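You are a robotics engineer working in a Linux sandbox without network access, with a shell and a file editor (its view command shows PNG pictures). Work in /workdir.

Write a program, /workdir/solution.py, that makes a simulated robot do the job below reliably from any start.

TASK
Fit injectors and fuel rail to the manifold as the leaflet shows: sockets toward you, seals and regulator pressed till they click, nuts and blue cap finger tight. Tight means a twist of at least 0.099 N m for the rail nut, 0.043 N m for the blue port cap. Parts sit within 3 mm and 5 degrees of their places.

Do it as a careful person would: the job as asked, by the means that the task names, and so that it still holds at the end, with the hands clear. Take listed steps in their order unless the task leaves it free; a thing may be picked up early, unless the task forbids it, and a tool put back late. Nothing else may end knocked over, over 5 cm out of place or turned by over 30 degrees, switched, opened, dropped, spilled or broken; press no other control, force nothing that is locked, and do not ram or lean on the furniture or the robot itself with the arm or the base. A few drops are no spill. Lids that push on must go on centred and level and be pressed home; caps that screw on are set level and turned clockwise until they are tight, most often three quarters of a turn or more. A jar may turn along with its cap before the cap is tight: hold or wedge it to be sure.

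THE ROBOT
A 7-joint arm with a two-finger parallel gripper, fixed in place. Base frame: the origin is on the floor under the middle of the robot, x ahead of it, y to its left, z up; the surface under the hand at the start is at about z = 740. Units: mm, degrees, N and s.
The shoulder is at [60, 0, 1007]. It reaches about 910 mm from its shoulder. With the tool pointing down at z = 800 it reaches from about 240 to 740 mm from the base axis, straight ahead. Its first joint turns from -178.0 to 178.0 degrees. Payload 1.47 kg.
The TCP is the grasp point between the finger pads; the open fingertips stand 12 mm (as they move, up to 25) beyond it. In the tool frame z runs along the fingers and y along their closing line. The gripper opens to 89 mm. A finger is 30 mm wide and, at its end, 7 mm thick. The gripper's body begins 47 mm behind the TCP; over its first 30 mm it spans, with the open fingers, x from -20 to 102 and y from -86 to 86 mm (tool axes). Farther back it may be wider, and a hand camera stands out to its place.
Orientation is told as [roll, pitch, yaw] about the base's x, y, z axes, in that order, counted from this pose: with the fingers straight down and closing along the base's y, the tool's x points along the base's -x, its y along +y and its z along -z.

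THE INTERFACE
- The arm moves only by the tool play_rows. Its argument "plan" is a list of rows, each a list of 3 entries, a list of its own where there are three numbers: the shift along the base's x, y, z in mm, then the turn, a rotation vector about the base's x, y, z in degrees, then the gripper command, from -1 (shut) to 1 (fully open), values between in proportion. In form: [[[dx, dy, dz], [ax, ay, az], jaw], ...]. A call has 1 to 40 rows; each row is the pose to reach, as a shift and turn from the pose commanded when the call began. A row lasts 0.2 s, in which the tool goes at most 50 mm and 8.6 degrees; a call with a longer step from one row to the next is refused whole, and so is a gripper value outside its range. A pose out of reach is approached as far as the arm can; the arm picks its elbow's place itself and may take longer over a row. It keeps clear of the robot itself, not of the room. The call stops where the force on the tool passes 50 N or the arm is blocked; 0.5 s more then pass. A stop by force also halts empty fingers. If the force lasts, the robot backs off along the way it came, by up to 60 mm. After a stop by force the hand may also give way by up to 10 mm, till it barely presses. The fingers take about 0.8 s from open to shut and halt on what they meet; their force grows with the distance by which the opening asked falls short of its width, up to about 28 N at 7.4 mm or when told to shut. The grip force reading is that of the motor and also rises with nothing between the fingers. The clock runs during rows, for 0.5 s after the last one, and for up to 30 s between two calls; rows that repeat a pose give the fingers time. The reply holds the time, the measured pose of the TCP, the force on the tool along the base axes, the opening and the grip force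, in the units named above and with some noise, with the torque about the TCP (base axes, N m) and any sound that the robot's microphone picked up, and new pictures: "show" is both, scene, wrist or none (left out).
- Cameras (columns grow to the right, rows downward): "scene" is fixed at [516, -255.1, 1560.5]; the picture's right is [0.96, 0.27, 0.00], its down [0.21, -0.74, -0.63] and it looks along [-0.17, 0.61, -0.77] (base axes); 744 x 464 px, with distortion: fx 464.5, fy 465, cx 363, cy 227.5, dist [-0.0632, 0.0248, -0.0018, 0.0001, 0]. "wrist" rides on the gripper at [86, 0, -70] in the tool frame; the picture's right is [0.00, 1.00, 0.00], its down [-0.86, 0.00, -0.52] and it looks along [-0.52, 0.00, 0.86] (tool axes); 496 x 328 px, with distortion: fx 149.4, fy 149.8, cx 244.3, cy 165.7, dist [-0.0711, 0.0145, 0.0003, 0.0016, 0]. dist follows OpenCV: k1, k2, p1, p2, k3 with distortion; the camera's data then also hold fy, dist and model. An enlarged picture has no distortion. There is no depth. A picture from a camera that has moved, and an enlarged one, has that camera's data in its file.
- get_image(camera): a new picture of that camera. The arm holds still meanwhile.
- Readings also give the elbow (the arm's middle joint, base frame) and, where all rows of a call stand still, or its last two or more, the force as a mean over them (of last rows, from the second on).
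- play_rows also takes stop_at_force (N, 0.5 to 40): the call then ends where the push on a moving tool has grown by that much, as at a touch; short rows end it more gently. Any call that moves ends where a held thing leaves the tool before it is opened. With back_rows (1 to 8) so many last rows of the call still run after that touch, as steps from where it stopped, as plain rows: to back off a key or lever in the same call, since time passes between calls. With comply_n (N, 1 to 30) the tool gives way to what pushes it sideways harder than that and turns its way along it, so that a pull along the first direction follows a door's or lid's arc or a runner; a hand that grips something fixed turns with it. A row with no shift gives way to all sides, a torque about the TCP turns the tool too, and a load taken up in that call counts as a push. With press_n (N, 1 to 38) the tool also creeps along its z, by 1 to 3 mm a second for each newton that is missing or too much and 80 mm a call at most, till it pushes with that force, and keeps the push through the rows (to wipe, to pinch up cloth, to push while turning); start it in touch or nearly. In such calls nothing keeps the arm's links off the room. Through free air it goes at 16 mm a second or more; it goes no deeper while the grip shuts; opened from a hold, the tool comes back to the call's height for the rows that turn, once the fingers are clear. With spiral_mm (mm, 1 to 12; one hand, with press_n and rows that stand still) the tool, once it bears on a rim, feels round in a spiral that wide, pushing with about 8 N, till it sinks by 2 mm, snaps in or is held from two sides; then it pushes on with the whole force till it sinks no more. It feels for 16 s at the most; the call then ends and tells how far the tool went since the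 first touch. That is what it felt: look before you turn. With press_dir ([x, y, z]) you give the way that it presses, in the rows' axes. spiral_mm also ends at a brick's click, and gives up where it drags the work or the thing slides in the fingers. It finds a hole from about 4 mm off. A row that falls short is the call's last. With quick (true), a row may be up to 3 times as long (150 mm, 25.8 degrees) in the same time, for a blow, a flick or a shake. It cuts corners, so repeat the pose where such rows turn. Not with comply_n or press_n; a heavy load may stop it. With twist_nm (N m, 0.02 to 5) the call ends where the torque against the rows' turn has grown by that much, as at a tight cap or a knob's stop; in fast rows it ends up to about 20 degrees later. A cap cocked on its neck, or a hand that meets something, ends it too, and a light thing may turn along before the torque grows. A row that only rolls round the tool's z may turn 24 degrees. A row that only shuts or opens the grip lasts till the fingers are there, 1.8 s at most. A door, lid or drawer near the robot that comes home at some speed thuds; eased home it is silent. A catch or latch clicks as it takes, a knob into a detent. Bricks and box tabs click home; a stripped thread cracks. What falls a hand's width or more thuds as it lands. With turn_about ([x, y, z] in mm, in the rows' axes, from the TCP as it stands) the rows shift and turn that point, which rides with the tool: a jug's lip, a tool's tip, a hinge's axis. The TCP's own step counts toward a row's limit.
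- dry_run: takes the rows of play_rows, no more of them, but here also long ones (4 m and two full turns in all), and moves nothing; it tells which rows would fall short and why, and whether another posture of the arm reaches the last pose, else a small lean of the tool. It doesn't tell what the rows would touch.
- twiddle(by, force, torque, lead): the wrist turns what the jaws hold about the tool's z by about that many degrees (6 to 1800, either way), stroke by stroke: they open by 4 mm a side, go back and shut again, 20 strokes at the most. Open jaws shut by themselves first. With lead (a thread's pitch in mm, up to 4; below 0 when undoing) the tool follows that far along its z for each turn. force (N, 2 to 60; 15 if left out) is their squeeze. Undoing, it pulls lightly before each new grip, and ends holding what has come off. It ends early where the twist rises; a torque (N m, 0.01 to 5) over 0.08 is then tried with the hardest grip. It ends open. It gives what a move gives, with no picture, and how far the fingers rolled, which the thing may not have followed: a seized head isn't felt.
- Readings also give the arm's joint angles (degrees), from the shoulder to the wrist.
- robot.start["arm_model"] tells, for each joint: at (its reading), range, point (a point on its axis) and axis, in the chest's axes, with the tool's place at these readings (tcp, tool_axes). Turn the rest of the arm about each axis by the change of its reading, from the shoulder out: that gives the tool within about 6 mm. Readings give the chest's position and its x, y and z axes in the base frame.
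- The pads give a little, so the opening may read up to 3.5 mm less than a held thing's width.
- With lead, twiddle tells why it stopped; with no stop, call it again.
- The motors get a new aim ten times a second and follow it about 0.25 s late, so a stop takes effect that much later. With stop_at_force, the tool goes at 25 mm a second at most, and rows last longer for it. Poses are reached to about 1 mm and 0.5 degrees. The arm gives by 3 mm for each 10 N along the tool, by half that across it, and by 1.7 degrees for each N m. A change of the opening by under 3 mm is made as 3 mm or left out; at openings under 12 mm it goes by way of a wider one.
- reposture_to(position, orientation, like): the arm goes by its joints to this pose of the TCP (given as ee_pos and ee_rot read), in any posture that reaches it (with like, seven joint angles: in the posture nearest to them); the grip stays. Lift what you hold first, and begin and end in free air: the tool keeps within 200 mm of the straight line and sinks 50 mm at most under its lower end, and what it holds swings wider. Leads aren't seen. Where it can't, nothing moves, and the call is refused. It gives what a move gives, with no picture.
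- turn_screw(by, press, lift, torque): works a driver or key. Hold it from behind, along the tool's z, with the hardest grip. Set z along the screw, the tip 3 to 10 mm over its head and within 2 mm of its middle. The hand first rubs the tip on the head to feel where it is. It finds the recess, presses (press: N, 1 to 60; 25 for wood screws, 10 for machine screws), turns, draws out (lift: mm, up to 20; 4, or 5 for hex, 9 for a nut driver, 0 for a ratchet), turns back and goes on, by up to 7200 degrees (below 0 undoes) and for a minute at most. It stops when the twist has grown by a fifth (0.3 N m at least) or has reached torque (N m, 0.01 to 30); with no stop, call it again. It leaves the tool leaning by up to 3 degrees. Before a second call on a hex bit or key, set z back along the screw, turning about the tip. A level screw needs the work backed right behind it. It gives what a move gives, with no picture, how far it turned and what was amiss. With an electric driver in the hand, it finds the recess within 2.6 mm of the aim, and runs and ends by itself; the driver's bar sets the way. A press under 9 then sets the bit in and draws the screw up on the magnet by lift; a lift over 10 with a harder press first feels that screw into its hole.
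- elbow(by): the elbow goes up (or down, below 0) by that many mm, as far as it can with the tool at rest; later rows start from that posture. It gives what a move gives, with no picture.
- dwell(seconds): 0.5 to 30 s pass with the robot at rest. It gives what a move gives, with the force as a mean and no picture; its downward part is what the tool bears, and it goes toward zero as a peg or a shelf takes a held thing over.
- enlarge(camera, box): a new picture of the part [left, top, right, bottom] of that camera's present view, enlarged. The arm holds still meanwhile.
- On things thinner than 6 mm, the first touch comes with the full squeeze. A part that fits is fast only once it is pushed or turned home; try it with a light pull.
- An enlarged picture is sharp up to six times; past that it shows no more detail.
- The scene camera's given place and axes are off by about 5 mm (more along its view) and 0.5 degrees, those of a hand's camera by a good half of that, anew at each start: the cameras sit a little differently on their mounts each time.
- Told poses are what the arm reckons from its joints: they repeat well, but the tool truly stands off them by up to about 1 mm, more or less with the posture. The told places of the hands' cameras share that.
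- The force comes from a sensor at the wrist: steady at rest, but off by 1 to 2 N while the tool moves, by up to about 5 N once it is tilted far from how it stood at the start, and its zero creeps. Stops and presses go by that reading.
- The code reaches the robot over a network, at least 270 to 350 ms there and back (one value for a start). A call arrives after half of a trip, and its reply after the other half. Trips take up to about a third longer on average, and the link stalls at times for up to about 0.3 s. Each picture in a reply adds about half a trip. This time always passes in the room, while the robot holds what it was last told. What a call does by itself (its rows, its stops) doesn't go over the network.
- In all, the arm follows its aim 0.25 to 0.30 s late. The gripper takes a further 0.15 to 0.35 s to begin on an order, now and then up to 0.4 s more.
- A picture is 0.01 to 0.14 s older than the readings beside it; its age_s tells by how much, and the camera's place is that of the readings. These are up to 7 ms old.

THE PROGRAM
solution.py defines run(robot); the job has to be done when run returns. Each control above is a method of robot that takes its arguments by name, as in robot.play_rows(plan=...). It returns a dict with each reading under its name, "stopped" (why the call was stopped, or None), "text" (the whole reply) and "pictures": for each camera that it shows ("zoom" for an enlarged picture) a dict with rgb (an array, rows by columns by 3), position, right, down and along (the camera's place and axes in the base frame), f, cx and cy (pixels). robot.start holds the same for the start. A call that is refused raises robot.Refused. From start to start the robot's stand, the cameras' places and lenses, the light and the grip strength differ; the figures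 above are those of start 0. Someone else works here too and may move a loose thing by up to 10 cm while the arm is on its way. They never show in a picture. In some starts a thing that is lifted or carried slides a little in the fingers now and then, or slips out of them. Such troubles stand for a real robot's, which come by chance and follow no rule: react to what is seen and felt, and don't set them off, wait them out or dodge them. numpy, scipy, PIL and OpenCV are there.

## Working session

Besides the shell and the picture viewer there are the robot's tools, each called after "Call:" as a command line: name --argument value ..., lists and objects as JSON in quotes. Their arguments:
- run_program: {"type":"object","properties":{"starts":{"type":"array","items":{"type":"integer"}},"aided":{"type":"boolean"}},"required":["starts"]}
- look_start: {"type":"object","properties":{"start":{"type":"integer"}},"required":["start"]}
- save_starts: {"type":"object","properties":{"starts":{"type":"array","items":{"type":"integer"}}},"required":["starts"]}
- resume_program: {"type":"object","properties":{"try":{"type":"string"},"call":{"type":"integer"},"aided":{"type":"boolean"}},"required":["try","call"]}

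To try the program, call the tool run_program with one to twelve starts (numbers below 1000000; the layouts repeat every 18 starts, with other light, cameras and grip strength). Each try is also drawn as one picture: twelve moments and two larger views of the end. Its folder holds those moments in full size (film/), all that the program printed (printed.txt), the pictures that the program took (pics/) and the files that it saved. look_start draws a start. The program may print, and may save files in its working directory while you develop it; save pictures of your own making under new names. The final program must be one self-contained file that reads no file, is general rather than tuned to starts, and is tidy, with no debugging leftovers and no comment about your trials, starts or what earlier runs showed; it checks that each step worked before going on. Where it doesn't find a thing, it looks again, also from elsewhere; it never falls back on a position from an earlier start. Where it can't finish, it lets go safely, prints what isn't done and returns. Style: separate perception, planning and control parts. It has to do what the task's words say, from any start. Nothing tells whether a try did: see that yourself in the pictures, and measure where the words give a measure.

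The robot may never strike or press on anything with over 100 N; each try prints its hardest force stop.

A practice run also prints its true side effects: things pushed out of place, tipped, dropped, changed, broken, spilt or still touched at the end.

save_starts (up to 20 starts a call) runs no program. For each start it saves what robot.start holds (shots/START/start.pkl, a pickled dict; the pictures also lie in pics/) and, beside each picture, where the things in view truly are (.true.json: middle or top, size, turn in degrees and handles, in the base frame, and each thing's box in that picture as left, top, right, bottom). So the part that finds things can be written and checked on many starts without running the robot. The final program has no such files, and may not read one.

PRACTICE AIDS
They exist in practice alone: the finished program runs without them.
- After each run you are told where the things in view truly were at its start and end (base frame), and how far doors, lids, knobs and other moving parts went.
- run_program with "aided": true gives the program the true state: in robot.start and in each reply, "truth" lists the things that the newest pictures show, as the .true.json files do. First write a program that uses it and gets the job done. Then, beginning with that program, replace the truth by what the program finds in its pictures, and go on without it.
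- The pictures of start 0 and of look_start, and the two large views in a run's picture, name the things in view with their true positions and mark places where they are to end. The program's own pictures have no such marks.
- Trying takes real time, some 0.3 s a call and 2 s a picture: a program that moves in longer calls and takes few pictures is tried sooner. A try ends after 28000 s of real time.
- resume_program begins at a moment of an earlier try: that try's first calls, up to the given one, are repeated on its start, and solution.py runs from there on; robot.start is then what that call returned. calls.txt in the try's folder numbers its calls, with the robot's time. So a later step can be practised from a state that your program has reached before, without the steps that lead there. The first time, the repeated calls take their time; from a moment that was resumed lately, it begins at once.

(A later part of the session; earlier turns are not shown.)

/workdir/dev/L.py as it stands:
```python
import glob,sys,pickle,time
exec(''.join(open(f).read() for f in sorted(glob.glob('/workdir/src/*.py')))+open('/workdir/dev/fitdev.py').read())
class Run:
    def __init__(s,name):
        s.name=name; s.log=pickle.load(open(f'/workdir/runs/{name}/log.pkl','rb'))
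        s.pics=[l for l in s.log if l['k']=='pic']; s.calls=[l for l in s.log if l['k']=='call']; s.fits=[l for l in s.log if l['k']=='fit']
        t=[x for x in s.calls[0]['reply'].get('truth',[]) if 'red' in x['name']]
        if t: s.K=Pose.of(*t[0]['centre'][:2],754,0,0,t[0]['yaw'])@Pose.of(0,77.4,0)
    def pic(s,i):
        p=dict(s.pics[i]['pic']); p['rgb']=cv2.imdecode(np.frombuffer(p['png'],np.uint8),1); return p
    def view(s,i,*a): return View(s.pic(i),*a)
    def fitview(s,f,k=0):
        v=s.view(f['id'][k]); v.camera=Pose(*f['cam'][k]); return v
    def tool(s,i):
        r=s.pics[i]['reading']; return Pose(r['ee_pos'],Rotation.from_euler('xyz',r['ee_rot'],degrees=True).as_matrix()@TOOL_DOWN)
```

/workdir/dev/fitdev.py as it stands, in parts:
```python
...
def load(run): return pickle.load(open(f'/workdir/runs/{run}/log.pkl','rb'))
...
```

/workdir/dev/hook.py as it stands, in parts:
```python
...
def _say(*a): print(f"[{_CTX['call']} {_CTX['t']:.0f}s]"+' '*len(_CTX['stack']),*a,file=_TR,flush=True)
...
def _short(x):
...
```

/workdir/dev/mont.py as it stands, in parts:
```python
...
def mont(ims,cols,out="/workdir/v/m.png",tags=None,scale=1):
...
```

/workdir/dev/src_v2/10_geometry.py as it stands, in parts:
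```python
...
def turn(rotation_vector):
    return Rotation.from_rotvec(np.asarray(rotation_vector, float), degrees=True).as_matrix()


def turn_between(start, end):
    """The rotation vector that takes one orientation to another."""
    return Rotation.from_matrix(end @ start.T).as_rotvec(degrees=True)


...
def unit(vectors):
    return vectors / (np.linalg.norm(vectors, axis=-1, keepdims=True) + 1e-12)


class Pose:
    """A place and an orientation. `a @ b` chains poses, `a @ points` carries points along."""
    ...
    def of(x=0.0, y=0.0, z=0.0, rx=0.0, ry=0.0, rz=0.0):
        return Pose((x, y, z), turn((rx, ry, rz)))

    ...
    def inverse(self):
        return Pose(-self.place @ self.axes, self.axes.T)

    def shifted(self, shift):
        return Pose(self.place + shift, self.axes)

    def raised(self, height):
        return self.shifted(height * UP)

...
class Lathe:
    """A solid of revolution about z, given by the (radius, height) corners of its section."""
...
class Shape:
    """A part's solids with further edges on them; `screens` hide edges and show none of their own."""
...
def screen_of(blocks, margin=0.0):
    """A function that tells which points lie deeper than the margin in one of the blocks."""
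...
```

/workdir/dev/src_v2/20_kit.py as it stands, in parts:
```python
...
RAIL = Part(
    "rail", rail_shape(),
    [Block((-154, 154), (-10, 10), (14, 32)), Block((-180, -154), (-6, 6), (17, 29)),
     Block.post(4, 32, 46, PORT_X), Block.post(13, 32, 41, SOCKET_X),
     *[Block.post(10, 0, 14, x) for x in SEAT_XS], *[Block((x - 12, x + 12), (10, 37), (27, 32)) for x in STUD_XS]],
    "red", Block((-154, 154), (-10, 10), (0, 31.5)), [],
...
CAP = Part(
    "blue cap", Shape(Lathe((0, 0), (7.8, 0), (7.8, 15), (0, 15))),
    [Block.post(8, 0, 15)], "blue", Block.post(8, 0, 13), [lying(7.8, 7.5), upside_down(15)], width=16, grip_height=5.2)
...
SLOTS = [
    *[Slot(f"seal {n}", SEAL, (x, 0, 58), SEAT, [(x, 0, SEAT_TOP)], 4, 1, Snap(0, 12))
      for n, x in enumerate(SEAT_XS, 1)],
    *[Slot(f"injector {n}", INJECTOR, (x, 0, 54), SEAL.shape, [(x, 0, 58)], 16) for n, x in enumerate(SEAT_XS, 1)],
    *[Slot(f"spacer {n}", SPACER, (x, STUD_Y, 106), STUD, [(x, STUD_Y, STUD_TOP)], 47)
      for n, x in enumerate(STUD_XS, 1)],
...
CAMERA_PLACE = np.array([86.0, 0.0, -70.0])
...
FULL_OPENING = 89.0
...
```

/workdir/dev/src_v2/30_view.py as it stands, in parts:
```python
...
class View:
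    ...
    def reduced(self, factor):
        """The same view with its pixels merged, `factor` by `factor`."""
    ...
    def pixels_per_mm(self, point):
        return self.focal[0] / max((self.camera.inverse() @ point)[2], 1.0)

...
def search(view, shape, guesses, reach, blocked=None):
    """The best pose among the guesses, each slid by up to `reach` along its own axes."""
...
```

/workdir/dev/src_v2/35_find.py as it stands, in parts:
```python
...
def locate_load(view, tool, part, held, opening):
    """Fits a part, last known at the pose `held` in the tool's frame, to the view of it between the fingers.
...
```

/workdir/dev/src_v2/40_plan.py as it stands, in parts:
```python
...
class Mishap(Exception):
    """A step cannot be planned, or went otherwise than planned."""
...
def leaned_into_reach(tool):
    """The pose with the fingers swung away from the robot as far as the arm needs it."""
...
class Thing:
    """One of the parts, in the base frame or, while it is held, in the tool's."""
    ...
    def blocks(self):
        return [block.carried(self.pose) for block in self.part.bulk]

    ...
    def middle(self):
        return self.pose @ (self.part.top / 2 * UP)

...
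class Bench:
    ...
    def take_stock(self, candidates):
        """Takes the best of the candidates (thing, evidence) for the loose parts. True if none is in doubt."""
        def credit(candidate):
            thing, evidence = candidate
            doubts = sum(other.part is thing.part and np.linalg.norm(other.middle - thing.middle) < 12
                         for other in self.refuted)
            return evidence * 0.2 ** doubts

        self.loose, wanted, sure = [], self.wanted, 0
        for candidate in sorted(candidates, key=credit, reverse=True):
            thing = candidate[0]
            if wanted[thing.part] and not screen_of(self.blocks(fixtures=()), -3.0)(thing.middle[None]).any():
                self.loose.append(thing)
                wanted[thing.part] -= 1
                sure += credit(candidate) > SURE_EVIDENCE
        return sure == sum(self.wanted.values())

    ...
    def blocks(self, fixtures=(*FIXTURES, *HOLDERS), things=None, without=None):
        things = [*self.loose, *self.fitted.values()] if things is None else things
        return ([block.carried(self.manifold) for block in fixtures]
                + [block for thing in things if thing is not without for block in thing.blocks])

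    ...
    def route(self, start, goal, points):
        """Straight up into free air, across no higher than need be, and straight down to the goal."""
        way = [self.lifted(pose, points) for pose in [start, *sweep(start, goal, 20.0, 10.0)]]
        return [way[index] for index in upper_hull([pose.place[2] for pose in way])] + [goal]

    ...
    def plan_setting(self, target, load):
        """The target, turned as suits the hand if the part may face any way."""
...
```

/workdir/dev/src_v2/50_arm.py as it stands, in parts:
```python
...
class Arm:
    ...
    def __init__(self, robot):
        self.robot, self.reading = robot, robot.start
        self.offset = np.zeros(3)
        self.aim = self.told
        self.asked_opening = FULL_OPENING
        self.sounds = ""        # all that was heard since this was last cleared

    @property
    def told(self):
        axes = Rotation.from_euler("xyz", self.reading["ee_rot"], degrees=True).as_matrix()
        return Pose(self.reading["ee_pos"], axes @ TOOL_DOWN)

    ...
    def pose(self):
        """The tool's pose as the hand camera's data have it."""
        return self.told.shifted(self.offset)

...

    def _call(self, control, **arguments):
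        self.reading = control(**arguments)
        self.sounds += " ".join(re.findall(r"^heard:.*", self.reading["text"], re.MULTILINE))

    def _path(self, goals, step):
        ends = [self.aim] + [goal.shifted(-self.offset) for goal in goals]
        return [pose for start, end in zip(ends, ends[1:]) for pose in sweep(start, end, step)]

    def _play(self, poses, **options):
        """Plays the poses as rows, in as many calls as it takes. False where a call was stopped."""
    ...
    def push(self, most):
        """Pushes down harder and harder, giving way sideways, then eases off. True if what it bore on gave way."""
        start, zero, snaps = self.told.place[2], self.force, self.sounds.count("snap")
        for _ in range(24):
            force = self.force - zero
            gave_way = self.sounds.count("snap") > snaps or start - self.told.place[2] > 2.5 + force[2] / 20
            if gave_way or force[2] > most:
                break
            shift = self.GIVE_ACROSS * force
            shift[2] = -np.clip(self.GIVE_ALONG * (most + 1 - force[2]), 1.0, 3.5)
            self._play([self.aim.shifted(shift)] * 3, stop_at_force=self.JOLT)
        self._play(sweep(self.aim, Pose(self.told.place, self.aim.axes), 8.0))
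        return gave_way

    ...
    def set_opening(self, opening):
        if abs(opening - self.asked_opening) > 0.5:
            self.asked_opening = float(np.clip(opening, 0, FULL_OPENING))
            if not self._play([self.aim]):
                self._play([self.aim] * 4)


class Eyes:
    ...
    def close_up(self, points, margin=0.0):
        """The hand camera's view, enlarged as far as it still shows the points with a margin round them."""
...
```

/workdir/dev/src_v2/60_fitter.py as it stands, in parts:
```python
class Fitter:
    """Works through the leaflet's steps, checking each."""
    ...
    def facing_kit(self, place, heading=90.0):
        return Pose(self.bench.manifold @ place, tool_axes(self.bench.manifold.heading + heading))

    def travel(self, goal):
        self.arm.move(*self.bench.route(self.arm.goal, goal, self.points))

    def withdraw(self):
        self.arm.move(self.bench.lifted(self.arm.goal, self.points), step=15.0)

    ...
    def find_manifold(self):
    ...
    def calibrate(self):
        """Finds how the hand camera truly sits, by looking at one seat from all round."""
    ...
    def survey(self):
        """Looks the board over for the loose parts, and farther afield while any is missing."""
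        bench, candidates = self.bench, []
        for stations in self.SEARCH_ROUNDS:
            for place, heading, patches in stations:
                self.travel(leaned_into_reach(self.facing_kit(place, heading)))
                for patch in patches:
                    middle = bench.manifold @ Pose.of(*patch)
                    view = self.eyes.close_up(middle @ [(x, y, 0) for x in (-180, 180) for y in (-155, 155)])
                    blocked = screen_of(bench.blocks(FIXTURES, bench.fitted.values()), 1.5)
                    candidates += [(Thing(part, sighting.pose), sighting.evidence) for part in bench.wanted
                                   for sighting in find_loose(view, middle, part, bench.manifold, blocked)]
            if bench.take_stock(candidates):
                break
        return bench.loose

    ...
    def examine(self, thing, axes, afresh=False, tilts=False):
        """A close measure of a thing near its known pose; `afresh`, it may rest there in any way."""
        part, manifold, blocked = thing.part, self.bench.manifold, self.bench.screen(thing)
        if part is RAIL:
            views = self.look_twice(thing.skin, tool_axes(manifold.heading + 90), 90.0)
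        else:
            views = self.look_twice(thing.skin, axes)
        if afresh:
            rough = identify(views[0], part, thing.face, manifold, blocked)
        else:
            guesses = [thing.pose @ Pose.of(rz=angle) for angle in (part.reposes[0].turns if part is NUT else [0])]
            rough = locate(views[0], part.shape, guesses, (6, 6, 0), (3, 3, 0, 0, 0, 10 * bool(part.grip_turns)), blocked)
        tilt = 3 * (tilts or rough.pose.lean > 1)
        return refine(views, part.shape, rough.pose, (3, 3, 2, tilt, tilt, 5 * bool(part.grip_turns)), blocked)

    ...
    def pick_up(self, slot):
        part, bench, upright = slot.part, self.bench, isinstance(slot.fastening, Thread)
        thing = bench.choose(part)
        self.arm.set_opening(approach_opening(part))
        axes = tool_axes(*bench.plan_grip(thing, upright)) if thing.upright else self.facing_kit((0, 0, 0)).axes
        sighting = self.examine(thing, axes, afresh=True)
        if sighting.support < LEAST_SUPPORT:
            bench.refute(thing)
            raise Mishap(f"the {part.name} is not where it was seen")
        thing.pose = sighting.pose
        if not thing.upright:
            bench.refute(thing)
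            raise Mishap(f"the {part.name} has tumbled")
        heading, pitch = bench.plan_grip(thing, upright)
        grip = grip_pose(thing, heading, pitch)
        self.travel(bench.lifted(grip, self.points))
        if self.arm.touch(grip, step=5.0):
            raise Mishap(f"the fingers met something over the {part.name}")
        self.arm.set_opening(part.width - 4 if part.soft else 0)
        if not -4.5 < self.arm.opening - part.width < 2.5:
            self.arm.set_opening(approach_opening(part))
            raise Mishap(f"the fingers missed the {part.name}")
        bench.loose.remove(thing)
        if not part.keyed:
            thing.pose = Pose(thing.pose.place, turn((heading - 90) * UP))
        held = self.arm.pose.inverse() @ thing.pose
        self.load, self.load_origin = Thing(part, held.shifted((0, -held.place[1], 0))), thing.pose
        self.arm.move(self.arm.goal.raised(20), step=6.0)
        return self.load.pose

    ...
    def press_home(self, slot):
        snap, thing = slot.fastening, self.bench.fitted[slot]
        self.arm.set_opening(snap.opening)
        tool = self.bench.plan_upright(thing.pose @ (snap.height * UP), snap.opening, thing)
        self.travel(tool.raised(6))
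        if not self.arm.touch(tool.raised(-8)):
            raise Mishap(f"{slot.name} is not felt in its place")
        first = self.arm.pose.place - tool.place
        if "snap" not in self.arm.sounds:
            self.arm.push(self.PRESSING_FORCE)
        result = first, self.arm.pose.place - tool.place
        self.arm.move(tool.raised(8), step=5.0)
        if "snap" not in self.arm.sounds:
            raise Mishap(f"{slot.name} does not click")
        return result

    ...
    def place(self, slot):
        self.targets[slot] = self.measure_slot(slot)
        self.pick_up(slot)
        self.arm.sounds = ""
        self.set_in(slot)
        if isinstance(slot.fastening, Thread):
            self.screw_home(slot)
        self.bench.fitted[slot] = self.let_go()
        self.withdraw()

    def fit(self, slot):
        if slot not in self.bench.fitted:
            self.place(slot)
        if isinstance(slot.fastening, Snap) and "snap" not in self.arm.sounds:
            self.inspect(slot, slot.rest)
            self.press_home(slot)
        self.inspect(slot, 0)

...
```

View /workdir/v/m.png

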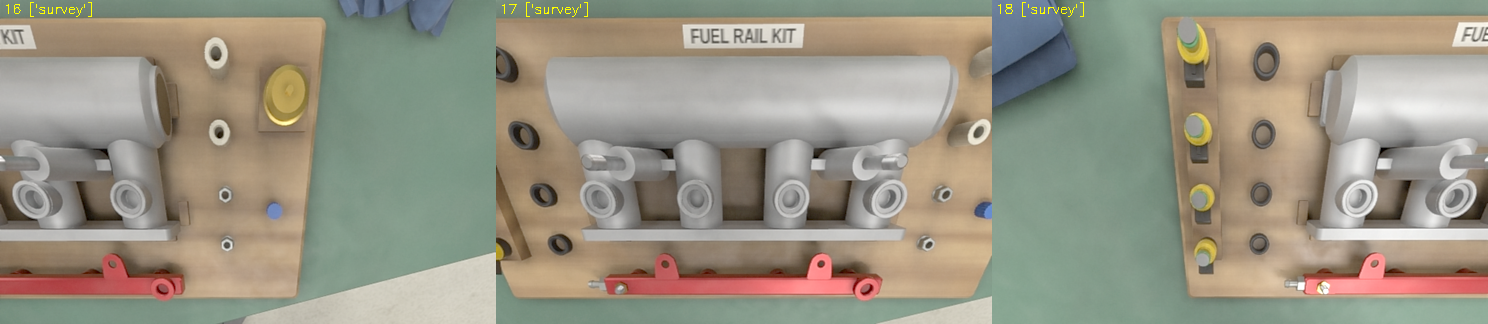

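```bash
cd /workdir && cat > dev/stats.py <<'E'
import re,sys,glob,collections,numpy as np
np.set_printoptions(suppress=True,precision=2,linewidth=200)
D=collections.defaultdict(list)
num=lambda s:[float(x) for x in re.findall(r'-?\d+\.?\d*',s)]
for f in sorted(sum([glob.glob(f'runs/{a}*/trace.txt') for a in sys.argv[1:]],[])):
    part=None
    for l in open(f):
        m=re.search(r'\] +(\w+) \((.*?)\) -> (.*)',l)
        if not m: continue
        n,a,r=m.groups()
        if n=='measure_slot': part=re.sub(r' \d','',a)
        if n=='inspect' and num(r): D['inspect '+part+' '+a.split(',')[1]].append(num(r))
        if n=='lower': D['lower '+part].append(num(r))
        if n=='screw_home' and num(r): D['screw '+part].append(num(r))
        if n=='press_home' and num(r): D['press '+part].append(num(r))
        if n=='check_load' and r.startswith('('): D['load '+part].append(num(r.split('S(')[0])+[num(r)[-2]])
for k in sorted(D):
    v=np.array([x for x in D[k] if len(x)==len(D[k][0])]); print(k,len(v),'min',v.min(0),'max',v.max(0))
E
python dev/stats.py 020
```

```text
inspect blue cap 0 10 min [-0.33 -0.31 -0.91  0.26  0.    0.51] max [0.14 0.4  0.25 1.05 0.   0.66]
inspect injector 0 40 min [-0.46 -0.65 -0.97  0.04 -1.38  0.55] max [0.62 0.85 1.06 0.43 0.8  0.71]
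inspect nut 0 20 min [-0.21 -0.57 -0.71  0.07 -4.8   0.69] max [ 0.25  0.21  0.24  0.39 52.94  0.88]
inspect rail 0 10 min [-0.57 -0.49 -0.8   0.37 -0.09  0.57] max [0.09 0.43 0.19 0.87 0.11 0.61]
inspect regulator 0 10 min [-0.38  0.05 -0.52  0.03  0.    0.65] max [0.11 0.4  0.36 0.38 0.   0.84]
inspect regulator 1 10 min [-0.34 -0.03 -0.27  0.04  0.    0.7 ] max [0.45 0.46 0.41 0.39 0.   0.83]
inspect seal 0 40 min [-1.29 -0.36 -0.87  0.1  -0.02  0.56] max [0.35 0.47 0.85 4.72 0.02 0.77]
inspect seal 1 39 min [-0.98 -0.41 -0.86  0.1  -0.02  0.5 ] max [1.1  1.55 1.1  5.24 0.12 0.77]
inspect spacer 0 20 min [-0.6  -0.74 -0.37  0.26 -0.01  0.45] max [ 0.53  0.85  0.94  1.14 -0.    0.66]
load blue cap 5 min [ 0.   -0.39 -0.34 -0.    0.   -0.   15.1   0.33] max [ 0.    0.36  0.5  -0.    0.   -0.   15.2   0.52]
load injector 41 min [-0.48 -0.39 -2.45 -0.   -0.68  0.   20.3   0.47] max [ 1.52  0.4   3.52 -0.    1.97  0.   20.8   0.62]
load nut 20 min [ 0.   -0.18 -1.63  0.    0.   -0.   12.7   0.63] max [ 1.78  0.28  0.37  0.    0.   -0.   12.9   0.81]
load rail 10 min [-0.91 -0.49 -0.02  0.   -0.46 -0.   19.9   0.7 ] max [ 1.26  0.24  0.01  0.    0.09 -0.   20.1   0.78]
load regulator 10 min [-0.12 -0.26 -0.45  0.   -0.26  0.   35.6   0.69] max [ 0.12  0.26  0.61  0.    0.25  0.   36.    0.79]
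load seal 40 min [-0.   -0.27 -0.58 -0.   -0.    0.   19.2   0.52] max [-0.    0.38  0.92 -0.   -0.    0.   22.    0.83]
load spacer 20 min [-0.18 -0.22 -1.78  0.   -0.55 -0.   17.1   0.51] max [ 0.11  0.24  0.87  0.    0.31 -0.   18.1   0.7 ]
lower blue cap 10 min [-0.54 -0.4  -0.76] max [0.37 0.49 0.41]
lower injector 41 min [-0.59 -0.46 -1.01] max [ 0.66  0.68 11.69]
lower nut 20 min [-0.42 -0.58 -1.02] max [0.48 0.36 0.96]
lower rail 10 min [-0.77 -0.45 -1.27] max [0.44 0.36 0.28]
lower regulator 10 min [-0.04 -0.41 -0.3 ] max [0.58 0.77 0.65]
lower seal 40 min [-0.29 -0.72 -5.13] max [1.59 0.87 0.48]
lower spacer 20 min [-0.86 -0.58 -1.35] max [0.7  0.57 0.47]
press regulator 10 min [-0.46 -0.21 -1.44 -1.5  -0.88 -2.84] max [ 0.64  0.42  1.28 -0.18  0.59 -0.12]
press seal 39 min [-0.46 -0.52 -2.63 -0.85 -1.   -3.73] max [1.1  0.78 1.75 2.28 0.76 0.45]
screw blue cap 10 min [1018.    -0.4   -0.5   -4. ] max [1063.     0.1    1.    -1.6]
screw nut 20 min [2161.    -0.7   -0.7   -8.3] max [2192.     0.8    0.4   -7. ]
```

```bash
cd /workdir && grep -H -A1 "pick_up (blue cap)" runs/020_start*/trace.txt | grep check_load | cut -c1-200; grep -H -B4 -A4 "11.69" runs/020*/trace.txt | cut -c1-220; python - <<'E'
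exec(open('/workdir/dev/L.py').read())
ims=[];tags=[]
for n in (18,19,20,21,22,23):
    R=Run(f'020_start{n}'); i=[i for i,p in enumerate(R.pics) if p['stack'][-1:]==['check_load']][-1]
    ims.append(R.pic(i)['rgb']); tags.append(f'{n} {i}')
mont(ims,3,tags=tags)
E
```

```text
runs/020_start18/trace.txt-[550 1500s]   check_load () -> S(P[-0.25  0.5  30.8 ]h89.7l179.9,0.33,#148)
runs/020_start19/trace.txt-[517 1418s]   check_load () -> ([ 0.   -0.39  0.5 ],[ 0.  0. -0.],15.20,S(P[ 0.   -0.39 30.55]h90.0l180.0,0.33,#140))
runs/020_start20/trace.txt-[551 1423s]   check_load () -> S(P[-0.04  0.65 30.58]h90.1l179.8,0.33,#140)
runs/020_start21/trace.txt-[524 1400s]   check_load () -> ([-0.    0.32 -0.27],[0. 0. 0.],15.20,S(P[ 0.21  0.32 29.7 ]h89.8l179.9,0.33,#139))
runs/020_start22/trace.txt-[504 1366s]   check_load () -> S(P[ 0.02  0.22 30.05]h89.8l179.9,0.31,#133)
runs/020_start23/trace.txt-[511 1393s]   check_load () -> S(P[ 0.09 -0.37 29.95]h90.0l179.9,0.30,#138)
runs/020_start24/trace.txt-[540 1495s]   check_load () -> ([-0.   -0.    0.03],[-0. -0.  0.],15.20,S(P[-0.27 -0.   30.16]h89.8l179.9,0.52,#139))
runs/020_start25/trace.txt-[513 1379s]   check_load () -> S(P[-0.15  0.62 30.25]h89.9l179.9,0.31,#140)
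runs/020_start26/trace.txt-[550 1490s]   check_load () -> ([-0.    0.03 -0.1 ],[-0.  0. -0.],15.20,S(P[ 0.22  0.03 30.1 ]h90.2l179.9,0.33,#147))
runs/020_start27/trace.txt-[522 1410s]   check_load () -> ([ 0.    0.36 -0.34],[-0.  0. -0.],15.10,S(P[-0.06  0.36 29.16]h90.1l179.8,0.42,#139))
runs/020_start18/trace.txt-[269 599s] measure_slot (injector 3) -> P[41.93  0.24 54.64]h-0.0l0.0
runs/020_start18/trace.txt-[273 608s]  examine (injP[-264.54   49.83    0.  ]h1.3l0.0,ndarray) -> S(P[-264.21   49.86    1.88]h0.0l0.0,0.71,#78)
runs/020_start18/trace.txt-[277 620s] pick_up (injector 3) -> P[ 0.32  0.   60.35]h90.2l179.9
runs/020_start18/trace.txt-[279 625s]   check_load () -> ([ 0.17  0.07 -0.05],[0.   0.24 0.  ],20.30,S(P[ 0.49  0.07 60.3 ]h90.2l179.7,0.51,#80))
runs/020_start18/trace.txt:[284 634s]  lower (P[41.93  0.24 54.64]h-0.0l0.0,16.00) -> [ 0.14  0.01 11.69]
runs/020_start18/trace.txt-[286 636s]   check_load () -> ([-0.18  0.03  0.05],[-0.   -0.25  0.  ],20.30,S(P[ 0.31  0.1  60.35]h90.2l179.9,0.53,#81))
runs/020_start18/trace.txt-[295 651s]  lower (P[41.93  0.24 54.64]h-0.0l0.0,16.00) -> [-0.36 -0.25 -0.66]
runs/020_start18/trace.txt-[295 651s] set_in (injector 3) -> None
runs/020_start18/trace.txt-[301 660s]  examine (injP[41.93  0.24 54.64]h-0.0l0.0,ndarray) -> S(P[41.54 -0.06 53.94]h-0.0l0.2,0.64,#82)
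```

View /workdir/v/m.png

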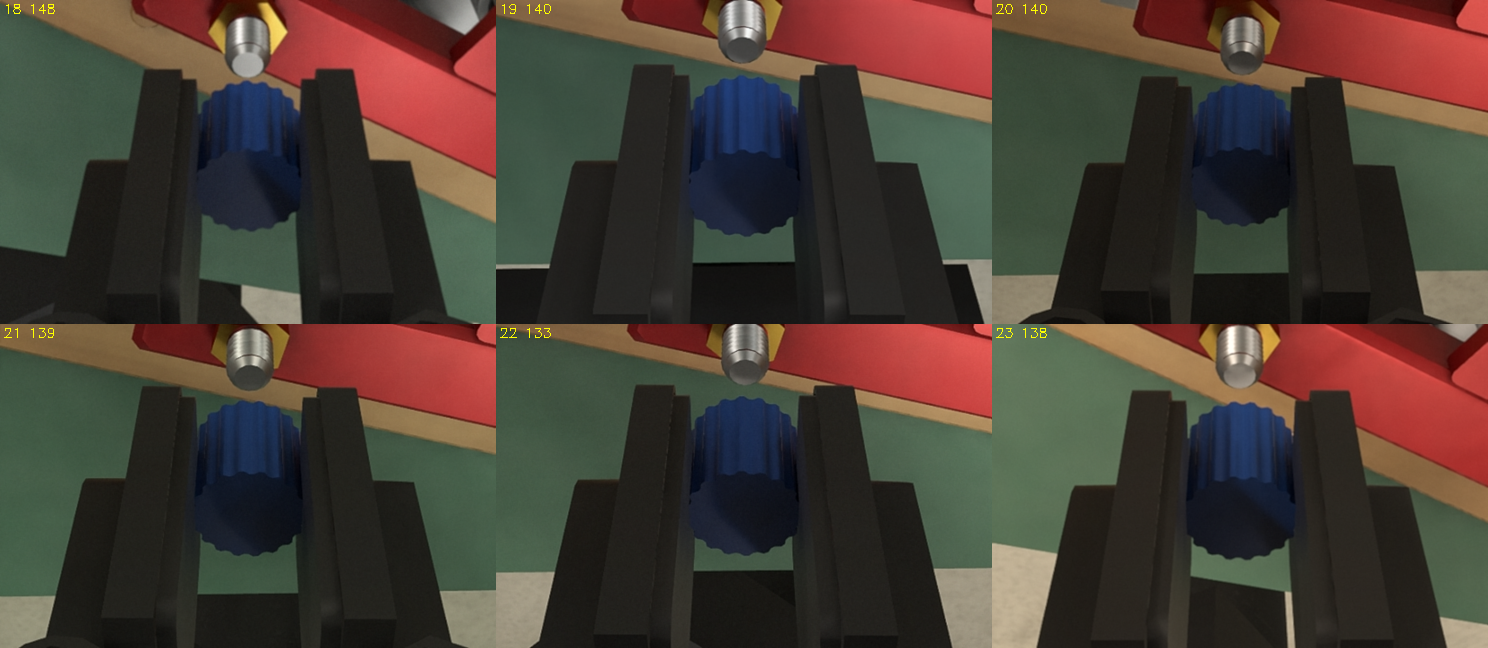

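```bash
cd /workdir && python - <<'E'
exec(open('/workdir/dev/L.py').read())
for n in range(18,28):
    R=Run(f'020_start{n}'); i=[i for i,p in enumerate(R.pics) if p['stack'][-1:]==['check_load']][-1]
    f=[f for f in R.fits if i in f['id']][-1]; v=R.fitview(f); tool=R.tool(i); tool=tool.shifted(v.told.place-tool@CAMERA_PLACE)
    held=Pose((0,0,30.1),turn((0,0,90))@turn((180,0,0)))
    o=[]
    for k in (1,2,3):
        s=locate_load(v.reduced(k),tool,CAP,held,15.2); o.append(f'{s.pose.place.round(2)} {s.support:.2f}')
    print(n,round(v.pixels_per_mm(tool@held.place),1),*o)
E
grep -h -o "heard:.*" runs/0*/printed.txt runs/0*/trace.txt | cut -c1-40 | sort | uniq -c | sort -rn | head
```

```text
18 6.5 [ 0.    0.53 30.56] 0.36 [-2.81  0.17 33.59] 0.75 [ 0.   -0.03 30.39] 0.72
19 6.9 [ 0.   -0.39 30.55] 0.29 [-2.72  0.31 33.33] 0.73 [ 0.    0.5  30.63] 0.56
20 6.2 [ 0.    0.65 30.59] 0.36 [ 0.    0.43 30.76] 0.66 [ 0.    0.42 30.79] 0.74
21 6.7 [-1.76  0.16 31.85] 0.48 [-2.9  -0.05 32.97] 0.75 [-0.   -0.06 30.  ] 0.70
22 6.8 [ 0.   -0.54 30.16] 0.36 [-2.74 -0.05 32.94] 0.71 [-0.   -0.41 30.19] 0.67
23 6.8 [-0.    0.5  29.92] 0.38 [-3.26  0.14 33.4 ] 0.73 [-2.9   0.13 33.08] 0.79
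24 6.5 [-0.    0.01 29.85] 0.48 [-2.27 -0.29 32.32] 0.82 [-0.   -0.27 29.95] 0.78
25 6.8 [ 0.    0.62 30.11] 0.32 [ 0.    0.38 30.15] 0.60 [-2.56 -0.01 32.95] 0.79
26 6.8 [-0.    0.03 30.38] 0.35 [-2.46 -0.06 32.85] 0.61 [-2.55 -0.14 32.96] 0.82
27 6.6 [ 0.    0.36 29.05] 0.44 [-2.94 -0.1  32.3 ] 0.68 [-0.    0.18 29.14] 0.71
    258 heard: snap'] 
    174 heard: pop'] 
     14 heard: pop']
      5 heard: snap
      2 heard: snap'] stopped in row 3: the forc
      1 heard: snap'] stopped in row 6: the forc
      1 heard: snap'] stopped in row 4: the forc
```

```bash
cd /workdir && python - <<'E'
exec(open('/workdir/dev/L.py').read())
D=[]
for n in range(18,28):
    R=Run(f'020_start{n}'); i=[i for i,p in enumerate(R.pics) if p['stack'][-1:]==['check_load']][-1]
    f=[f for f in R.fits if i in f['id']][-1]; v=R.fitview(f); tool=R.tool(i); tool=tool.shifted(v.told.place-tool@CAMERA_PLACE); D.append((v,v.reduced(2),tool))
held=Pose((0,0,30.1),turn((0,0,90))@turn((180,0,0)))
for r,h in ((7.8,15),(7.6,15),(7.5,15),(7.4,15),(7.6,14.6),(7.5,14.6)):
    CAP.shape=Shape(Lathe((0,0),(r,0),(r,h),(0,h)))
    for k in (0,1):
        s=[locate_load(d[k],d[2],CAP,held,15.2) for d in D]
        print(r,h,k,np.round([x.support for x in s],2),np.round([x.pose.place[0] for x in s],1),np.mean([x.pose.place[2] for x in s]).round(2))
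E
```

```text
7.8 15 0 [0.36 0.29 0.36 0.48 0.36 0.38 0.48 0.32 0.35 0.44] [ 0.   0.   0.  -1.8  0.  -0.  -0.   0.  -0.   0. ] 30.3
7.8 15 1 [0.75 0.73 0.66 0.75 0.71 0.73 0.82 0.6  0.61 0.68] [-2.8 -2.7  0.  -2.9 -2.7 -3.3 -2.3  0.  -2.5 -2.9] 32.46
7.6 15 0 [0.42 0.41 0.41 0.39 0.41 0.42 0.59 0.49 0.41 0.33] [ 0.   0.   0.  -0.   0.  -0.  -2.  -2.3 -0.  -0. ] 30.64
7.6 15 1 [0.73 0.74 0.73 0.77 0.76 0.81 0.84 0.77 0.63 0.63] [ 0.   0.   0.  -0.   0.  -1.6 -0.  -1.4  0.   0. ] 30.49
7.5 15 0 [0.45 0.35 0.41 0.43 0.36 0.56 0.61 0.38 0.44 0.47] [ 0.   0.   0.  -0.  -0.  -1.5 -1.   0.   0.   0. ] 30.45
7.5 15 1 [0.81 0.76 0.7  0.81 0.73 0.79 0.86 0.74 0.78 0.79] [-0.  0.  0. -0. -0. -0. -0.  0. -0.  0.] 30.2
7.4 15 0 [0.51 0.48 0.48 0.55 0.51 0.56 0.59 0.47 0.52 0.49] [ 0.  0.  0. -0.  0. -0. -0.  0. -0. -0.] 30.18
7.4 15 1 [0.75 0.68 0.67 0.74 0.71 0.84 0.81 0.8  0.79 0.78] [ 0.  0.  0. -0. -0. -0. -0.  0. -0.  0.] 30.21
7.6 14.6 0 [0.37 0.38 0.4  0.4  0.38 0.43 0.55 0.37 0.41 0.44] [ 0.   0.   0.  -0.  -0.  -0.   1.4  0.  -0.   1.7] 29.6
7.6 14.6 1 [0.76 0.68 0.65 0.74 0.69 0.67 0.83 0.7  0.61 0.66] [ 0.  0.  0. -0.  0.  0. -0.  0. -0.  0.] 29.89
7.5 14.6 0 [0.41 0.37 0.36 0.46 0.42 0.41 0.51 0.4  0.42 0.46] [ 0.  0.  0. -0. -0.  0. -0.  0. -0.  0.] 29.93
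7.5 14.6 1 [0.71 0.67 0.64 0.71 0.67 0.74 0.82 0.76 0.71 0.66] [ 0.  0.  0. -0. -0. -0. -0.  0.  0.  0.] 29.89
```

```bash
cd /workdir && python - <<'E'
import re
def sub(f,a,b,n=1):
    s=open(f).read(); assert s.count(a)>=1,(f,a); assert n!=1 or s.count(a)==1,(f,a,s.count(a)); open(f,'w').write(s.replace(a,b))
sub('src/20_kit.py','Shape(Lathe((0, 0), (7.8, 0), (7.8, 15), (0, 15)))','Shape(Lathe((0, 0), (7.4, 0), (7.4, 15), (0, 15)))')
# arm: click state
sub('src/50_arm.py','''        self.sounds = ""        # all that was heard since this was last cleared
''','''        self.clicked = False    # whether a push fit was heard to go home, and not to come out again
''')
sub('src/50_arm.py','''        self.reading = control(**arguments)
        self.sounds += " ".join(re.findall(r"^heard:.*", self.reading["text"], re.MULTILINE))
''','''        self.reading = control(**arguments)
        heard = " ".join(re.findall(r"^heard:.*", self.reading["text"], re.MULTILINE))
        for sound in re.findall(r"snap|pop", heard):
            self.clicked = sound == "snap"
''')
sub('src/50_arm.py','''start, zero, snaps = self.told.place[2], self.force, self.sounds.count("snap")''','''start, zero, clicked = self.told.place[2], self.force, self.clicked''')
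sub('src/50_arm.py','''self.sounds.count("snap") > snaps or''','''(self.clicked and not clicked) or''')
sub('src/60_fitter.py','''if "snap" not in self.arm.sounds:''','''if not self.arm.clicked:''',2)
sub('src/60_fitter.py','''and "snap" not in self.arm.sounds:''','''and not self.arm.clicked:''')
sub('src/60_fitter.py','''self.arm.sounds = ""''','''self.arm.clicked = False''')
sub('src/60_fitter.py','''        if not -4.5 < self.arm.opening - part.width < 2.5:''','''        if not self.arm.grips(part.width):''')
sub('src/50_arm.py','''    def _call(self''','''    def grips(self, width):
        """Whether the fingers are halted by something of about this width."""
        return -7.0 < self.opening - width < 2.5 and self.reading["grip_force"] > 1.0

    def _call(self''')
# survey: explain away
sub('src/40_plan.py','''        """Takes the best of the candidates (thing, evidence) for the loose parts. True if none is in doubt."""
        def credit(candidate):
            thing, evidence = candidate
''','''        """Takes the best of the candidates (thing, sighting) for the loose parts. True if none is in doubt."""
        def credit(candidate):
            thing, sighting = candidate
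''')
sub('src/40_plan.py','''            return evidence * 0.2 ** doubts

''','''            return sighting.evidence * 0.2 ** doubts

        def explained(thing, sighting):
            """Whether what was seen may belong to a thing that is known already."""
            known = self.blocks(fixtures=())
            sight = thing.middle + np.outer(np.arange(0, 150, 2), unit(sighting.view.camera.place - thing.middle))
            return screen_of(known, -3.0)(sight[:1]).any() or screen_of(known)(sight).any()

''')
sub('src/40_plan.py','''not screen_of(self.blocks(fixtures=()), -3.0)(thing.middle[None]).any():''','''not explained(*candidate):''')
sub('src/60_fitter.py','''(Thing(part, sighting.pose), sighting.evidence) for''','''(Thing(part, sighting.pose), sighting) for''')
sub('src/60_fitter.py','''        tilt = 3 * (tilts or rough.pose.lean > 1)''','''        tilt = 3 * ((tilts and part.top > 20) or rough.pose.lean > 1)''')
E
cat > dev/drop.py <<'E'

# ---------------------------------------------------------------- DEV: letting go on purpose
import random as _rnd
_rng=_rnd.Random()
def _seed(robot): _rng.seed(repr(robot.start['pictures']['scene']['rgb'][::40,::40].sum()))
def _drop_on(self,goals,distance):
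    arm=self.arm; poses=arm._path([g for g in goals for _ in range(2)],36.0)[:36]
    run=np.cumsum(np.linalg.norm(np.diff([arm.aim.place]+[p.place for p in poses],axis=0),axis=1))
    k=min(int(np.searchsorted(run,distance)),len(poses)-1); poses=poses[:k+3]
    poses=[p for p in poses if np.linalg.norm(turn_between(arm.aim.axes,p.axes))<155]
    jaw=lambda w:2*w/FULL_OPENING-1
    rows=[[(p.place-arm.aim.place).tolist(),turn_between(arm.aim.axes,p.axes).tolist(),jaw(arm.asked_opening if i<k else self.load.part.width+8)] for i,p in enumerate(poses)]
    rows+=[rows[-1][:2]+[jaw(self.load.part.width+8)]]*3
    arm._call(arm.robot.play_rows,plan=rows); arm.aim=arm.told
    arm._play([arm.aim]*5)
    _say('DROPPED',self.load.part.name,_short(poses[min(k,len(poses)-1)]))
    raise Mishap('a move was stopped: dev drop')
_travel=Fitter.travel
Fitter.drop_chance=lambda self:0
def _travel_drop(self,goal):
    if self.load and not getattr(self.load,'carried',0):
        self.load.carried=1
        if _rng.random()<self.drop_chance(): _drop_on(self,self.bench.route(self.arm.goal,goal,self.points),_rng.uniform(10,140))
    _travel(self,goal)
Fitter.travel=_travel_drop
E
cat > dev/x5.py <<'E'

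def _work(self):
    _seed(self.arm.robot); Fitter.drop_chance=lambda s:1
    self.find_manifold(); self.calibrate(); self.survey(); B=self.bench
    slots=[s for s in SLOTS if s.part is not RAIL]+([s for s in SLOTS if s.part is RAIL] if _rng.random()<.5 else [])
    for slot in slots:
        try:
            self.pick_up(slot)
            rest=B.plan_setting((B.manifold@Pose(slot.home)).raised(slot.rest),self.load)
            self.travel((rest@self.load.pose.inverse()).raised(slot.entry+16))
        except Mishap as m:
            self.load=None
            self.arm.robot.get_image(camera='scene')
            try: self.withdraw()
            except Mishap: pass
    self.arm.set_opening(20)
    for stations in self.SEARCH_ROUNDS:
        for place, heading, patches in stations:
            self.travel(leaned_into_reach(self.facing_kit(place, heading)))
            for patch in patches:
                _CTX['stack'].append('census')
                self.eyes.close_up(B.manifold@Pose.of(*patch) @ [(x, y, 0) for x in (-180, 180) for y in (-155, 155)])
                _CTX['stack'].pop()
    self.travel(self.facing_kit((0,-150,330)))
Fitter.work=_work
E
dev/build.sh dev/drop.py dev/x5.py && echo ok
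```

```text
ok
```

Call:
run_program --starts '[0,1,2,3,4,6]' --aided true

```text
start 0: the program ran to its end; ended at 526 s after 235 calls; force stops 0; side effects: none; picture: runs/021_start0/film.png
truly, at the start (base frame, mm): yellow injector middle [233.0, 475.0, 790.0], turned -61.0 degrees; yellow injector middle [277.0, 499.0, 790.0], turned -61.0 degrees; yellow injector middle [321.0, 524.0, 790.0], turned -61.0 degrees; yellow injector middle [365.0, 548.0, 790.0], turned -61.0 degrees; rail spacer middle [553.0, 116.0, 769.0], turned -61.0 degrees; rail spacer middle [597.0, 140.0, 769.0], turned -61.0 degrees; red fuel rail middle [342.0, 233.0, 777.0], turned -61.0 degrees; black injector seal middle [267.0, 429.0, 760.0], turned -61.0 degrees; black injector seal middle [311.0, 453.0, 760.0], turned -61.0 degrees; black injector seal middle [354.0, 477.0, 760.0], turned -61.0 degrees; black injector seal middle [398.0, 501.0, 760.0], turned -61.0 degrees; rail nut middle [467.0, 66.0, 759.0], turned -61.0 degrees; rail nut middle [511.0, 90.0, 759.0], turned -61.0 degrees; pressure regulator middle [603.0, 78.0, 780.0], turned -61.0 degrees; blue port cap middle [522.0, 38.0, 761.0], turned -61.0 degrees
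truly, at the end (base frame, mm): yellow injector middle [233.0, 475.0, 790.0], turned -61.0 degrees; yellow injector middle [278.0, 499.0, 790.0], turned -61.0 degrees; yellow injector middle [321.0, 524.0, 790.0], turned -60.0 degrees; yellow injector middle [374.0, 514.0, 788.0], turned -61.0 degrees; rail spacer middle [579.0, 143.0, 763.0], turned 121.0 degrees; rail spacer middle [422.0, 96.0, 763.0], turned -9.0 degrees; red fuel rail middle [392.0, 262.0, 829.0], turned -61.0 degrees; black injector seal middle [276.0, 391.0, 760.0], turned -60.0 degrees; black injector seal middle [346.0, 441.0, 760.0], turned -8.0 degrees; black injector seal middle [373.0, 442.0, 760.0], turned -70.0 degrees; black injector seal middle [398.0, 501.0, 760.0], turned -61.0 degrees; rail nut middle [466.0, 64.0, 759.0], turned -59.0 degrees; rail nut middle [512.0, 85.0, 759.0], turned -59.0 degrees; pressure regulator middle [498.0, 109.0, 772.0], turned -49.0 degrees; blue port cap middle [497.0, 56.0, 761.0], turned 9.0 degrees; inlet manifold middle [437.0, 286.0, 830.0], turned -61.0 degrees

start 1: the program ran to its end; ended at 539 s after 244 calls; force stops 0; side effects: none; picture: runs/021_start1/film.png
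truly, at the start (base frame, mm): yellow injector middle [466.0, 136.0, 790.0], turned -106.0 degrees; yellow injector middle [514.0, 122.0, 790.0], turned -106.0 degrees; yellow injector middle [562.0, 108.0, 790.0], turned -106.0 degrees; yellow injector middle [610.0, 94.0, 790.0], turned -106.0 degrees; rail spacer middle [438.0, -344.0, 769.0], turned -106.0 degrees; rail spacer middle [486.0, -358.0, 769.0], turned -106.0 degrees; red fuel rail middle [371.0, -112.0, 777.0], turned -106.0 degrees; black injector seal middle [456.0, 79.0, 760.0], turned -106.0 degrees; black injector seal middle [504.0, 65.0, 760.0], turned -106.0 degrees; black injector seal middle [552.0, 51.0, 760.0], turned -106.0 degrees; black injector seal middle [601.0, 38.0, 760.0], turned -106.0 degrees; rail nut middle [342.0, -319.0, 759.0], turned -106.0 degrees; rail nut middle [390.0, -332.0, 759.0], turned -106.0 degrees; pressure regulator middle [447.0, -406.0, 780.0], turned -106.0 degrees; blue port cap middle [361.0, -377.0, 761.0], turned -106.0 degrees; inlet manifold middle [476.0, -142.0, 830.0], turned -106.0 degrees
truly, at the end (base frame, mm): yellow injector middle [473.0, 49.0, 788.0], turned -104.0 degrees; yellow injector middle [514.0, 123.0, 790.0], turned -112.0 degrees; yellow injector middle [561.0, 108.0, 790.0], turned -107.0 degrees; yellow injector middle [609.0, 95.0, 790.0], turned -105.0 degrees; rail spacer middle [438.0, -344.0, 769.0], turned -105.0 degrees; rail spacer middle [465.0, -377.0, 769.0], turned 49.0 degrees; red fuel rail middle [370.0, -112.0, 777.0], turned -106.0 degrees; black injector seal middle [469.0, 85.0, 760.0], turned -135.0 degrees; black injector seal middle [501.0, 41.0, 760.0], turned -111.0 degrees; black injector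 seal middle [514.0, -21.0, 807.0], turned -134.0 degrees; black injector seal middle [668.0, 54.0, 746.0], turned 101.0 degrees; rail nut middle [313.0, -301.0, 759.0], turned -34.0 degrees; rail nut middle [422.0, -378.0, 760.0], turned 111.0 degrees; pressure regulator middle [447.0, -406.0, 780.0], turned -106.0 degrees; blue port cap middle [361.0, -377.0, 761.0], turned -106.0 degrees; inlet manifold middle [476.0, -142.0, 830.0], turned -106.0 degrees

start 2: the program ran to its end; ended at 570 s after 253 calls; force stops 0; side effects: none; picture: runs/021_start2/film.png
truly, at the start (base frame, mm): yellow injector middle [333.0, 475.0, 790.0], turned -61.0 degrees; yellow injector middle [377.0, 499.0, 790.0], turned -61.0 degrees; yellow injector middle [421.0, 524.0, 790.0], turned -61.0 degrees; yellow injector middle [465.0, 548.0, 790.0], turned -61.0 degrees; rail spacer middle [653.0, 116.0, 769.0], turned -61.0 degrees; rail spacer middle [697.0, 140.0, 769.0], turned -61.0 degrees; red fuel rail middle [442.0, 233.0, 777.0], turned -61.0 degrees; black injector seal middle [367.0, 429.0, 760.0], turned -61.0 degrees; black injector seal middle [411.0, 453.0, 760.0], turned -61.0 degrees; black injector seal middle [454.0, 477.0, 760.0], turned -61.0 degrees; black injector seal middle [498.0, 501.0, 760.0], turned -61.0 degrees; rail nut middle [567.0, 66.0, 759.0], turned -61.0 degrees; rail nut middle [611.0, 90.0, 759.0], turned -61.0 degrees; pressure regulator middle [703.0, 78.0, 780.0], turned -61.0 degrees; blue port cap middle [622.0, 38.0, 761.0], turned -61.0 degrees; inlet manifold middle [537.0, 286.0, 830.0], turned -61.0 degrees
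truly, at the end (base frame, mm): yellow injector middle [333.0, 476.0, 790.0], turned -62.0 degrees; yellow injector middle [384.0, 421.0, 767.0], turned -60.0 degrees; yellow injector middle [440.0, 435.0, 764.0], turned 8.0 degrees; yellow injector middle [483.0, 465.0, 788.0], turned -60.0 degrees; rail spacer middle [627.0, 126.0, 763.0], turned -110.0 degrees; rail spacer middle [697.0, 128.0, 763.0], turned 72.0 degrees; red fuel rail middle [442.0, 233.0, 777.0], turned -61.0 degrees; black injector seal middle [471.0, 433.0, 765.0], turned -164.0 degrees; black injector seal middle [416.0, 487.0, 765.0], turned 69.0 degrees; black injector seal middle [433.0, 481.0, 760.0], turned 171.0 degrees; black injector seal middle [499.0, 501.0, 760.0], turned -61.0 degrees; rail nut middle [551.0, 129.0, 811.0], turned -48.0 degrees; rail nut middle [615.0, 88.0, 759.0], turned -62.0 degrees; pressure regulator middle [663.0, 103.0, 776.0], turned -58.0 degrees; blue port cap middle [610.0, 55.0, 761.0], turned -50.0 degrees; inlet manifold middle [537.0, 286.0, 830.0], turned -61.0 degrees

start 3: the program ran to its end; ended at 514 s after 237 calls; force stops 0; side effects: none; picture: runs/021_start3/film.png
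truly, at the start (base frame, mm): yellow injector middle [333.0, 525.0, 790.0], turned -61.0 degrees; yellow injector middle [377.0, 549.0, 790.0], turned -61.0 degrees; yellow injector middle [421.0, 574.0, 790.0], turned -61.0 degrees; yellow injector middle [465.0, 598.0, 790.0], turned -61.0 degrees; rail spacer middle [653.0, 166.0, 769.0], turned -61.0 degrees; rail spacer middle [697.0, 190.0, 769.0], turned -61.0 degrees; red fuel rail middle [441.0, 283.0, 777.0], turned -61.0 degrees; black injector seal middle [367.0, 479.0, 760.0], turned -61.0 degrees; black injector seal middle [411.0, 503.0, 760.0], turned -61.0 degrees; black injector seal middle [454.0, 527.0, 760.0], turned -61.0 degrees; black injector seal middle [498.0, 551.0, 760.0], turned -61.0 degrees; rail nut middle [567.0, 116.0, 759.0], turned -61.0 degrees; rail nut middle [611.0, 140.0, 759.0], turned -61.0 degrees; pressure regulator middle [703.0, 128.0, 780.0], turned -61.0 degrees; blue port cap middle [622.0, 88.0, 761.0], turned -61.0 degrees; inlet manifold middle [537.0, 336.0, 830.0], turned -61.0 degrees
truly, at the end (base frame, mm): yellow injector middle [388.0, 470.0, 764.0], turned 20.0 degrees; yellow injector middle [377.0, 551.0, 790.0], turned -64.0 degrees; yellow injector middle [444.0, 529.0, 788.0], turned -62.0 degrees; yellow injector middle [462.0, 509.0, 768.0], turned 118.0 degrees; rail spacer middle [640.0, 202.0, 769.0], turned -48.0 degrees; rail spacer middle [697.0, 190.0, 769.0], turned -62.0 degrees; red fuel rail middle [441.0, 283.0, 777.0], turned -61.0 degrees; black injector seal middle [363.0, 478.0, 760.0], turned -60.0 degrees; black injector seal middle [415.0, 492.0, 760.0], turned -66.0 degrees; black injector seal middle [470.0, 491.0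, 760.0], turned -75.0 degrees; black injector seal middle [497.0, 551.0, 760.0], turned -61.0 degrees; rail nut middle [547.0, 192.0, 812.0], turned 91.0 degrees; rail nut middle [615.0, 141.0, 759.0], turned -62.0 degrees; pressure regulator middle [640.0, 159.0, 778.0], turned -59.0 degrees; blue port cap middle [574.0, 72.0, 761.0], turned -64.0 degrees; inlet manifold middle [537.0, 336.0, 830.0], turned -61.0 degrees

start 4: the program ran to its end; ended at 623 s after 246 calls; force stops 0; side effects: none; picture: runs/021_start4/film.png
truly, at the start (base frame, mm): yellow injector middle [283.0, 475.0, 790.0], turned -61.0 degrees; yellow injector middle [327.0, 499.0, 790.0], turned -61.0 degrees; yellow injector middle [371.0, 524.0, 790.0], turned -61.0 degrees; yellow injector middle [415.0, 548.0, 790.0], turned -61.0 degrees; rail spacer middle [603.0, 116.0, 769.0], turned -61.0 degrees; rail spacer middle [647.0, 140.0, 769.0], turned -61.0 degrees; red fuel rail middle [392.0, 233.0, 777.0], turned -61.0 degrees; black injector seal middle [317.0, 429.0, 760.0], turned -61.0 degrees; black injector seal middle [361.0, 453.0, 760.0], turned -61.0 degrees; black injector seal middle [404.0, 477.0, 760.0], turned -61.0 degrees; black injector seal middle [448.0, 501.0, 760.0], turned -61.0 degrees; rail nut middle [517.0, 66.0, 759.0], turned -61.0 degrees; rail nut middle [561.0, 90.0, 759.0], turned -61.0 degrees; pressure regulator middle [653.0, 78.0, 780.0], turned -61.0 degrees; blue port cap middle [572.0, 38.0, 761.0], turned -61.0 degrees; inlet manifold middle [487.0, 286.0, 830.0], turned -61.0 degrees
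truly, at the end (base frame, mm): yellow injector middle [233.0, 352.0, 750.0], turned -109.0 degrees; yellow injector middle [326.0, 499.0, 790.0], turned -66.0 degrees; yellow injector middle [392.0, 453.0, 788.0], turned -59.0 degrees; yellow injector middle [415.0, 548.0, 790.0], turned -57.0 degrees; rail spacer middle [636.0, 120.0, 763.0], turned -101.0 degrees; rail spacer middle [647.0, 140.0, 769.0], turned -61.0 degrees; red fuel rail middle [443.0, 262.0, 829.0], turned -61.0 degrees; black injector seal middle [316.0, 402.0, 760.0], turned -103.0 degrees; black injector seal middle [365.0, 455.0, 760.0], turned 179.0 degrees; black injector seal middle [376.0, 430.0, 760.0], turned -130.0 degrees; black injector seal middle [448.0, 501.0, 760.0], turned -61.0 degrees; rail nut middle [517.0, 66.0, 759.0], turned -61.0 degrees; rail nut middle [519.0, 16.0, 759.0], turned -62.0 degrees; pressure regulator middle [575.0, 124.0, 778.0], turned -55.0 degrees; blue port cap middle [560.0, 95.0, 762.0], turned -28.0 degrees; inlet manifold middle [487.0, 286.0, 830.0], turned -61.0 degrees

start 6: the program ran to its end; ended at 539 s after 231 calls; force stops 0; side effects: none; picture: runs/021_start6/film.png
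truly, at the start (base frame, mm): yellow injector middle [334.0, 575.0, 790.0], turned -61.0 degrees; yellow injector middle [377.0, 599.0, 790.0], turned -61.0 degrees; yellow injector middle [421.0, 624.0, 790.0], turned -61.0 degrees; yellow injector middle [465.0, 648.0, 790.0], turned -61.0 degrees; rail spacer middle [654.0, 216.0, 769.0], turned -61.0 degrees; rail spacer middle [697.0, 240.0, 769.0], turned -61.0 degrees; red fuel rail middle [442.0, 333.0, 777.0], turned -61.0 degrees; black injector seal middle [367.0, 529.0, 760.0], turned -61.0 degrees; black injector seal middle [411.0, 553.0, 760.0], turned -61.0 degrees; black injector seal middle [454.0, 577.0, 760.0], turned -61.0 degrees; black injector seal middle [498.0, 601.0, 760.0], turned -61.0 degrees; rail nut middle [567.0, 166.0, 759.0], turned -61.0 degrees; rail nut middle [611.0, 190.0, 759.0], turned -61.0 degrees; pressure regulator middle [703.0, 178.0, 780.0], turned -61.0 degrees; blue port cap middle [622.0, 138.0, 761.0], turned -61.0 degrees
truly, at the end (base frame, mm): yellow injector middle [332.0, 535.0, 764.0], turned -40.0 degrees; yellow injector middle [379.0, 529.0, 764.0], turned -58.0 degrees; yellow injector middle [428.0, 532.0, 767.0], turned -60.0 degrees; yellow injector middle [464.0, 648.0, 790.0], turned -62.0 degrees; rail spacer middle [653.0, 216.0, 769.0], turned -63.0 degrees; rail spacer middle [697.0, 240.0, 769.0], turned -62.0 degrees; red fuel rail middle [441.0, 333.0, 777.0], turned -61.0 degrees; black injector seal middle [394.0, 509.0, 760.0], turned -28.0 degrees; black injector seal middle [430.0, 563.0, 765.0], turned 21.0 degrees; black injector seal middle [454.0, 577.0, 760.0], turned -61.0 degrees; black injector seal middle [498.0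, 601.0, 760.0], turned -61.0 degrees; rail nut middle [520.0, 262.0, 762.0], turned 78.0 degrees; rail nut middle [600.0, 231.0, 759.0], turned -79.0 degrees; pressure regulator middle [702.0, 178.0, 780.0], turned -61.0 degrees; blue port cap middle [622.0, 138.0, 761.0], turned -67.0 degrees; inlet manifold middle [537.0, 386.0, 830.0], turned -61.0 degrees
```

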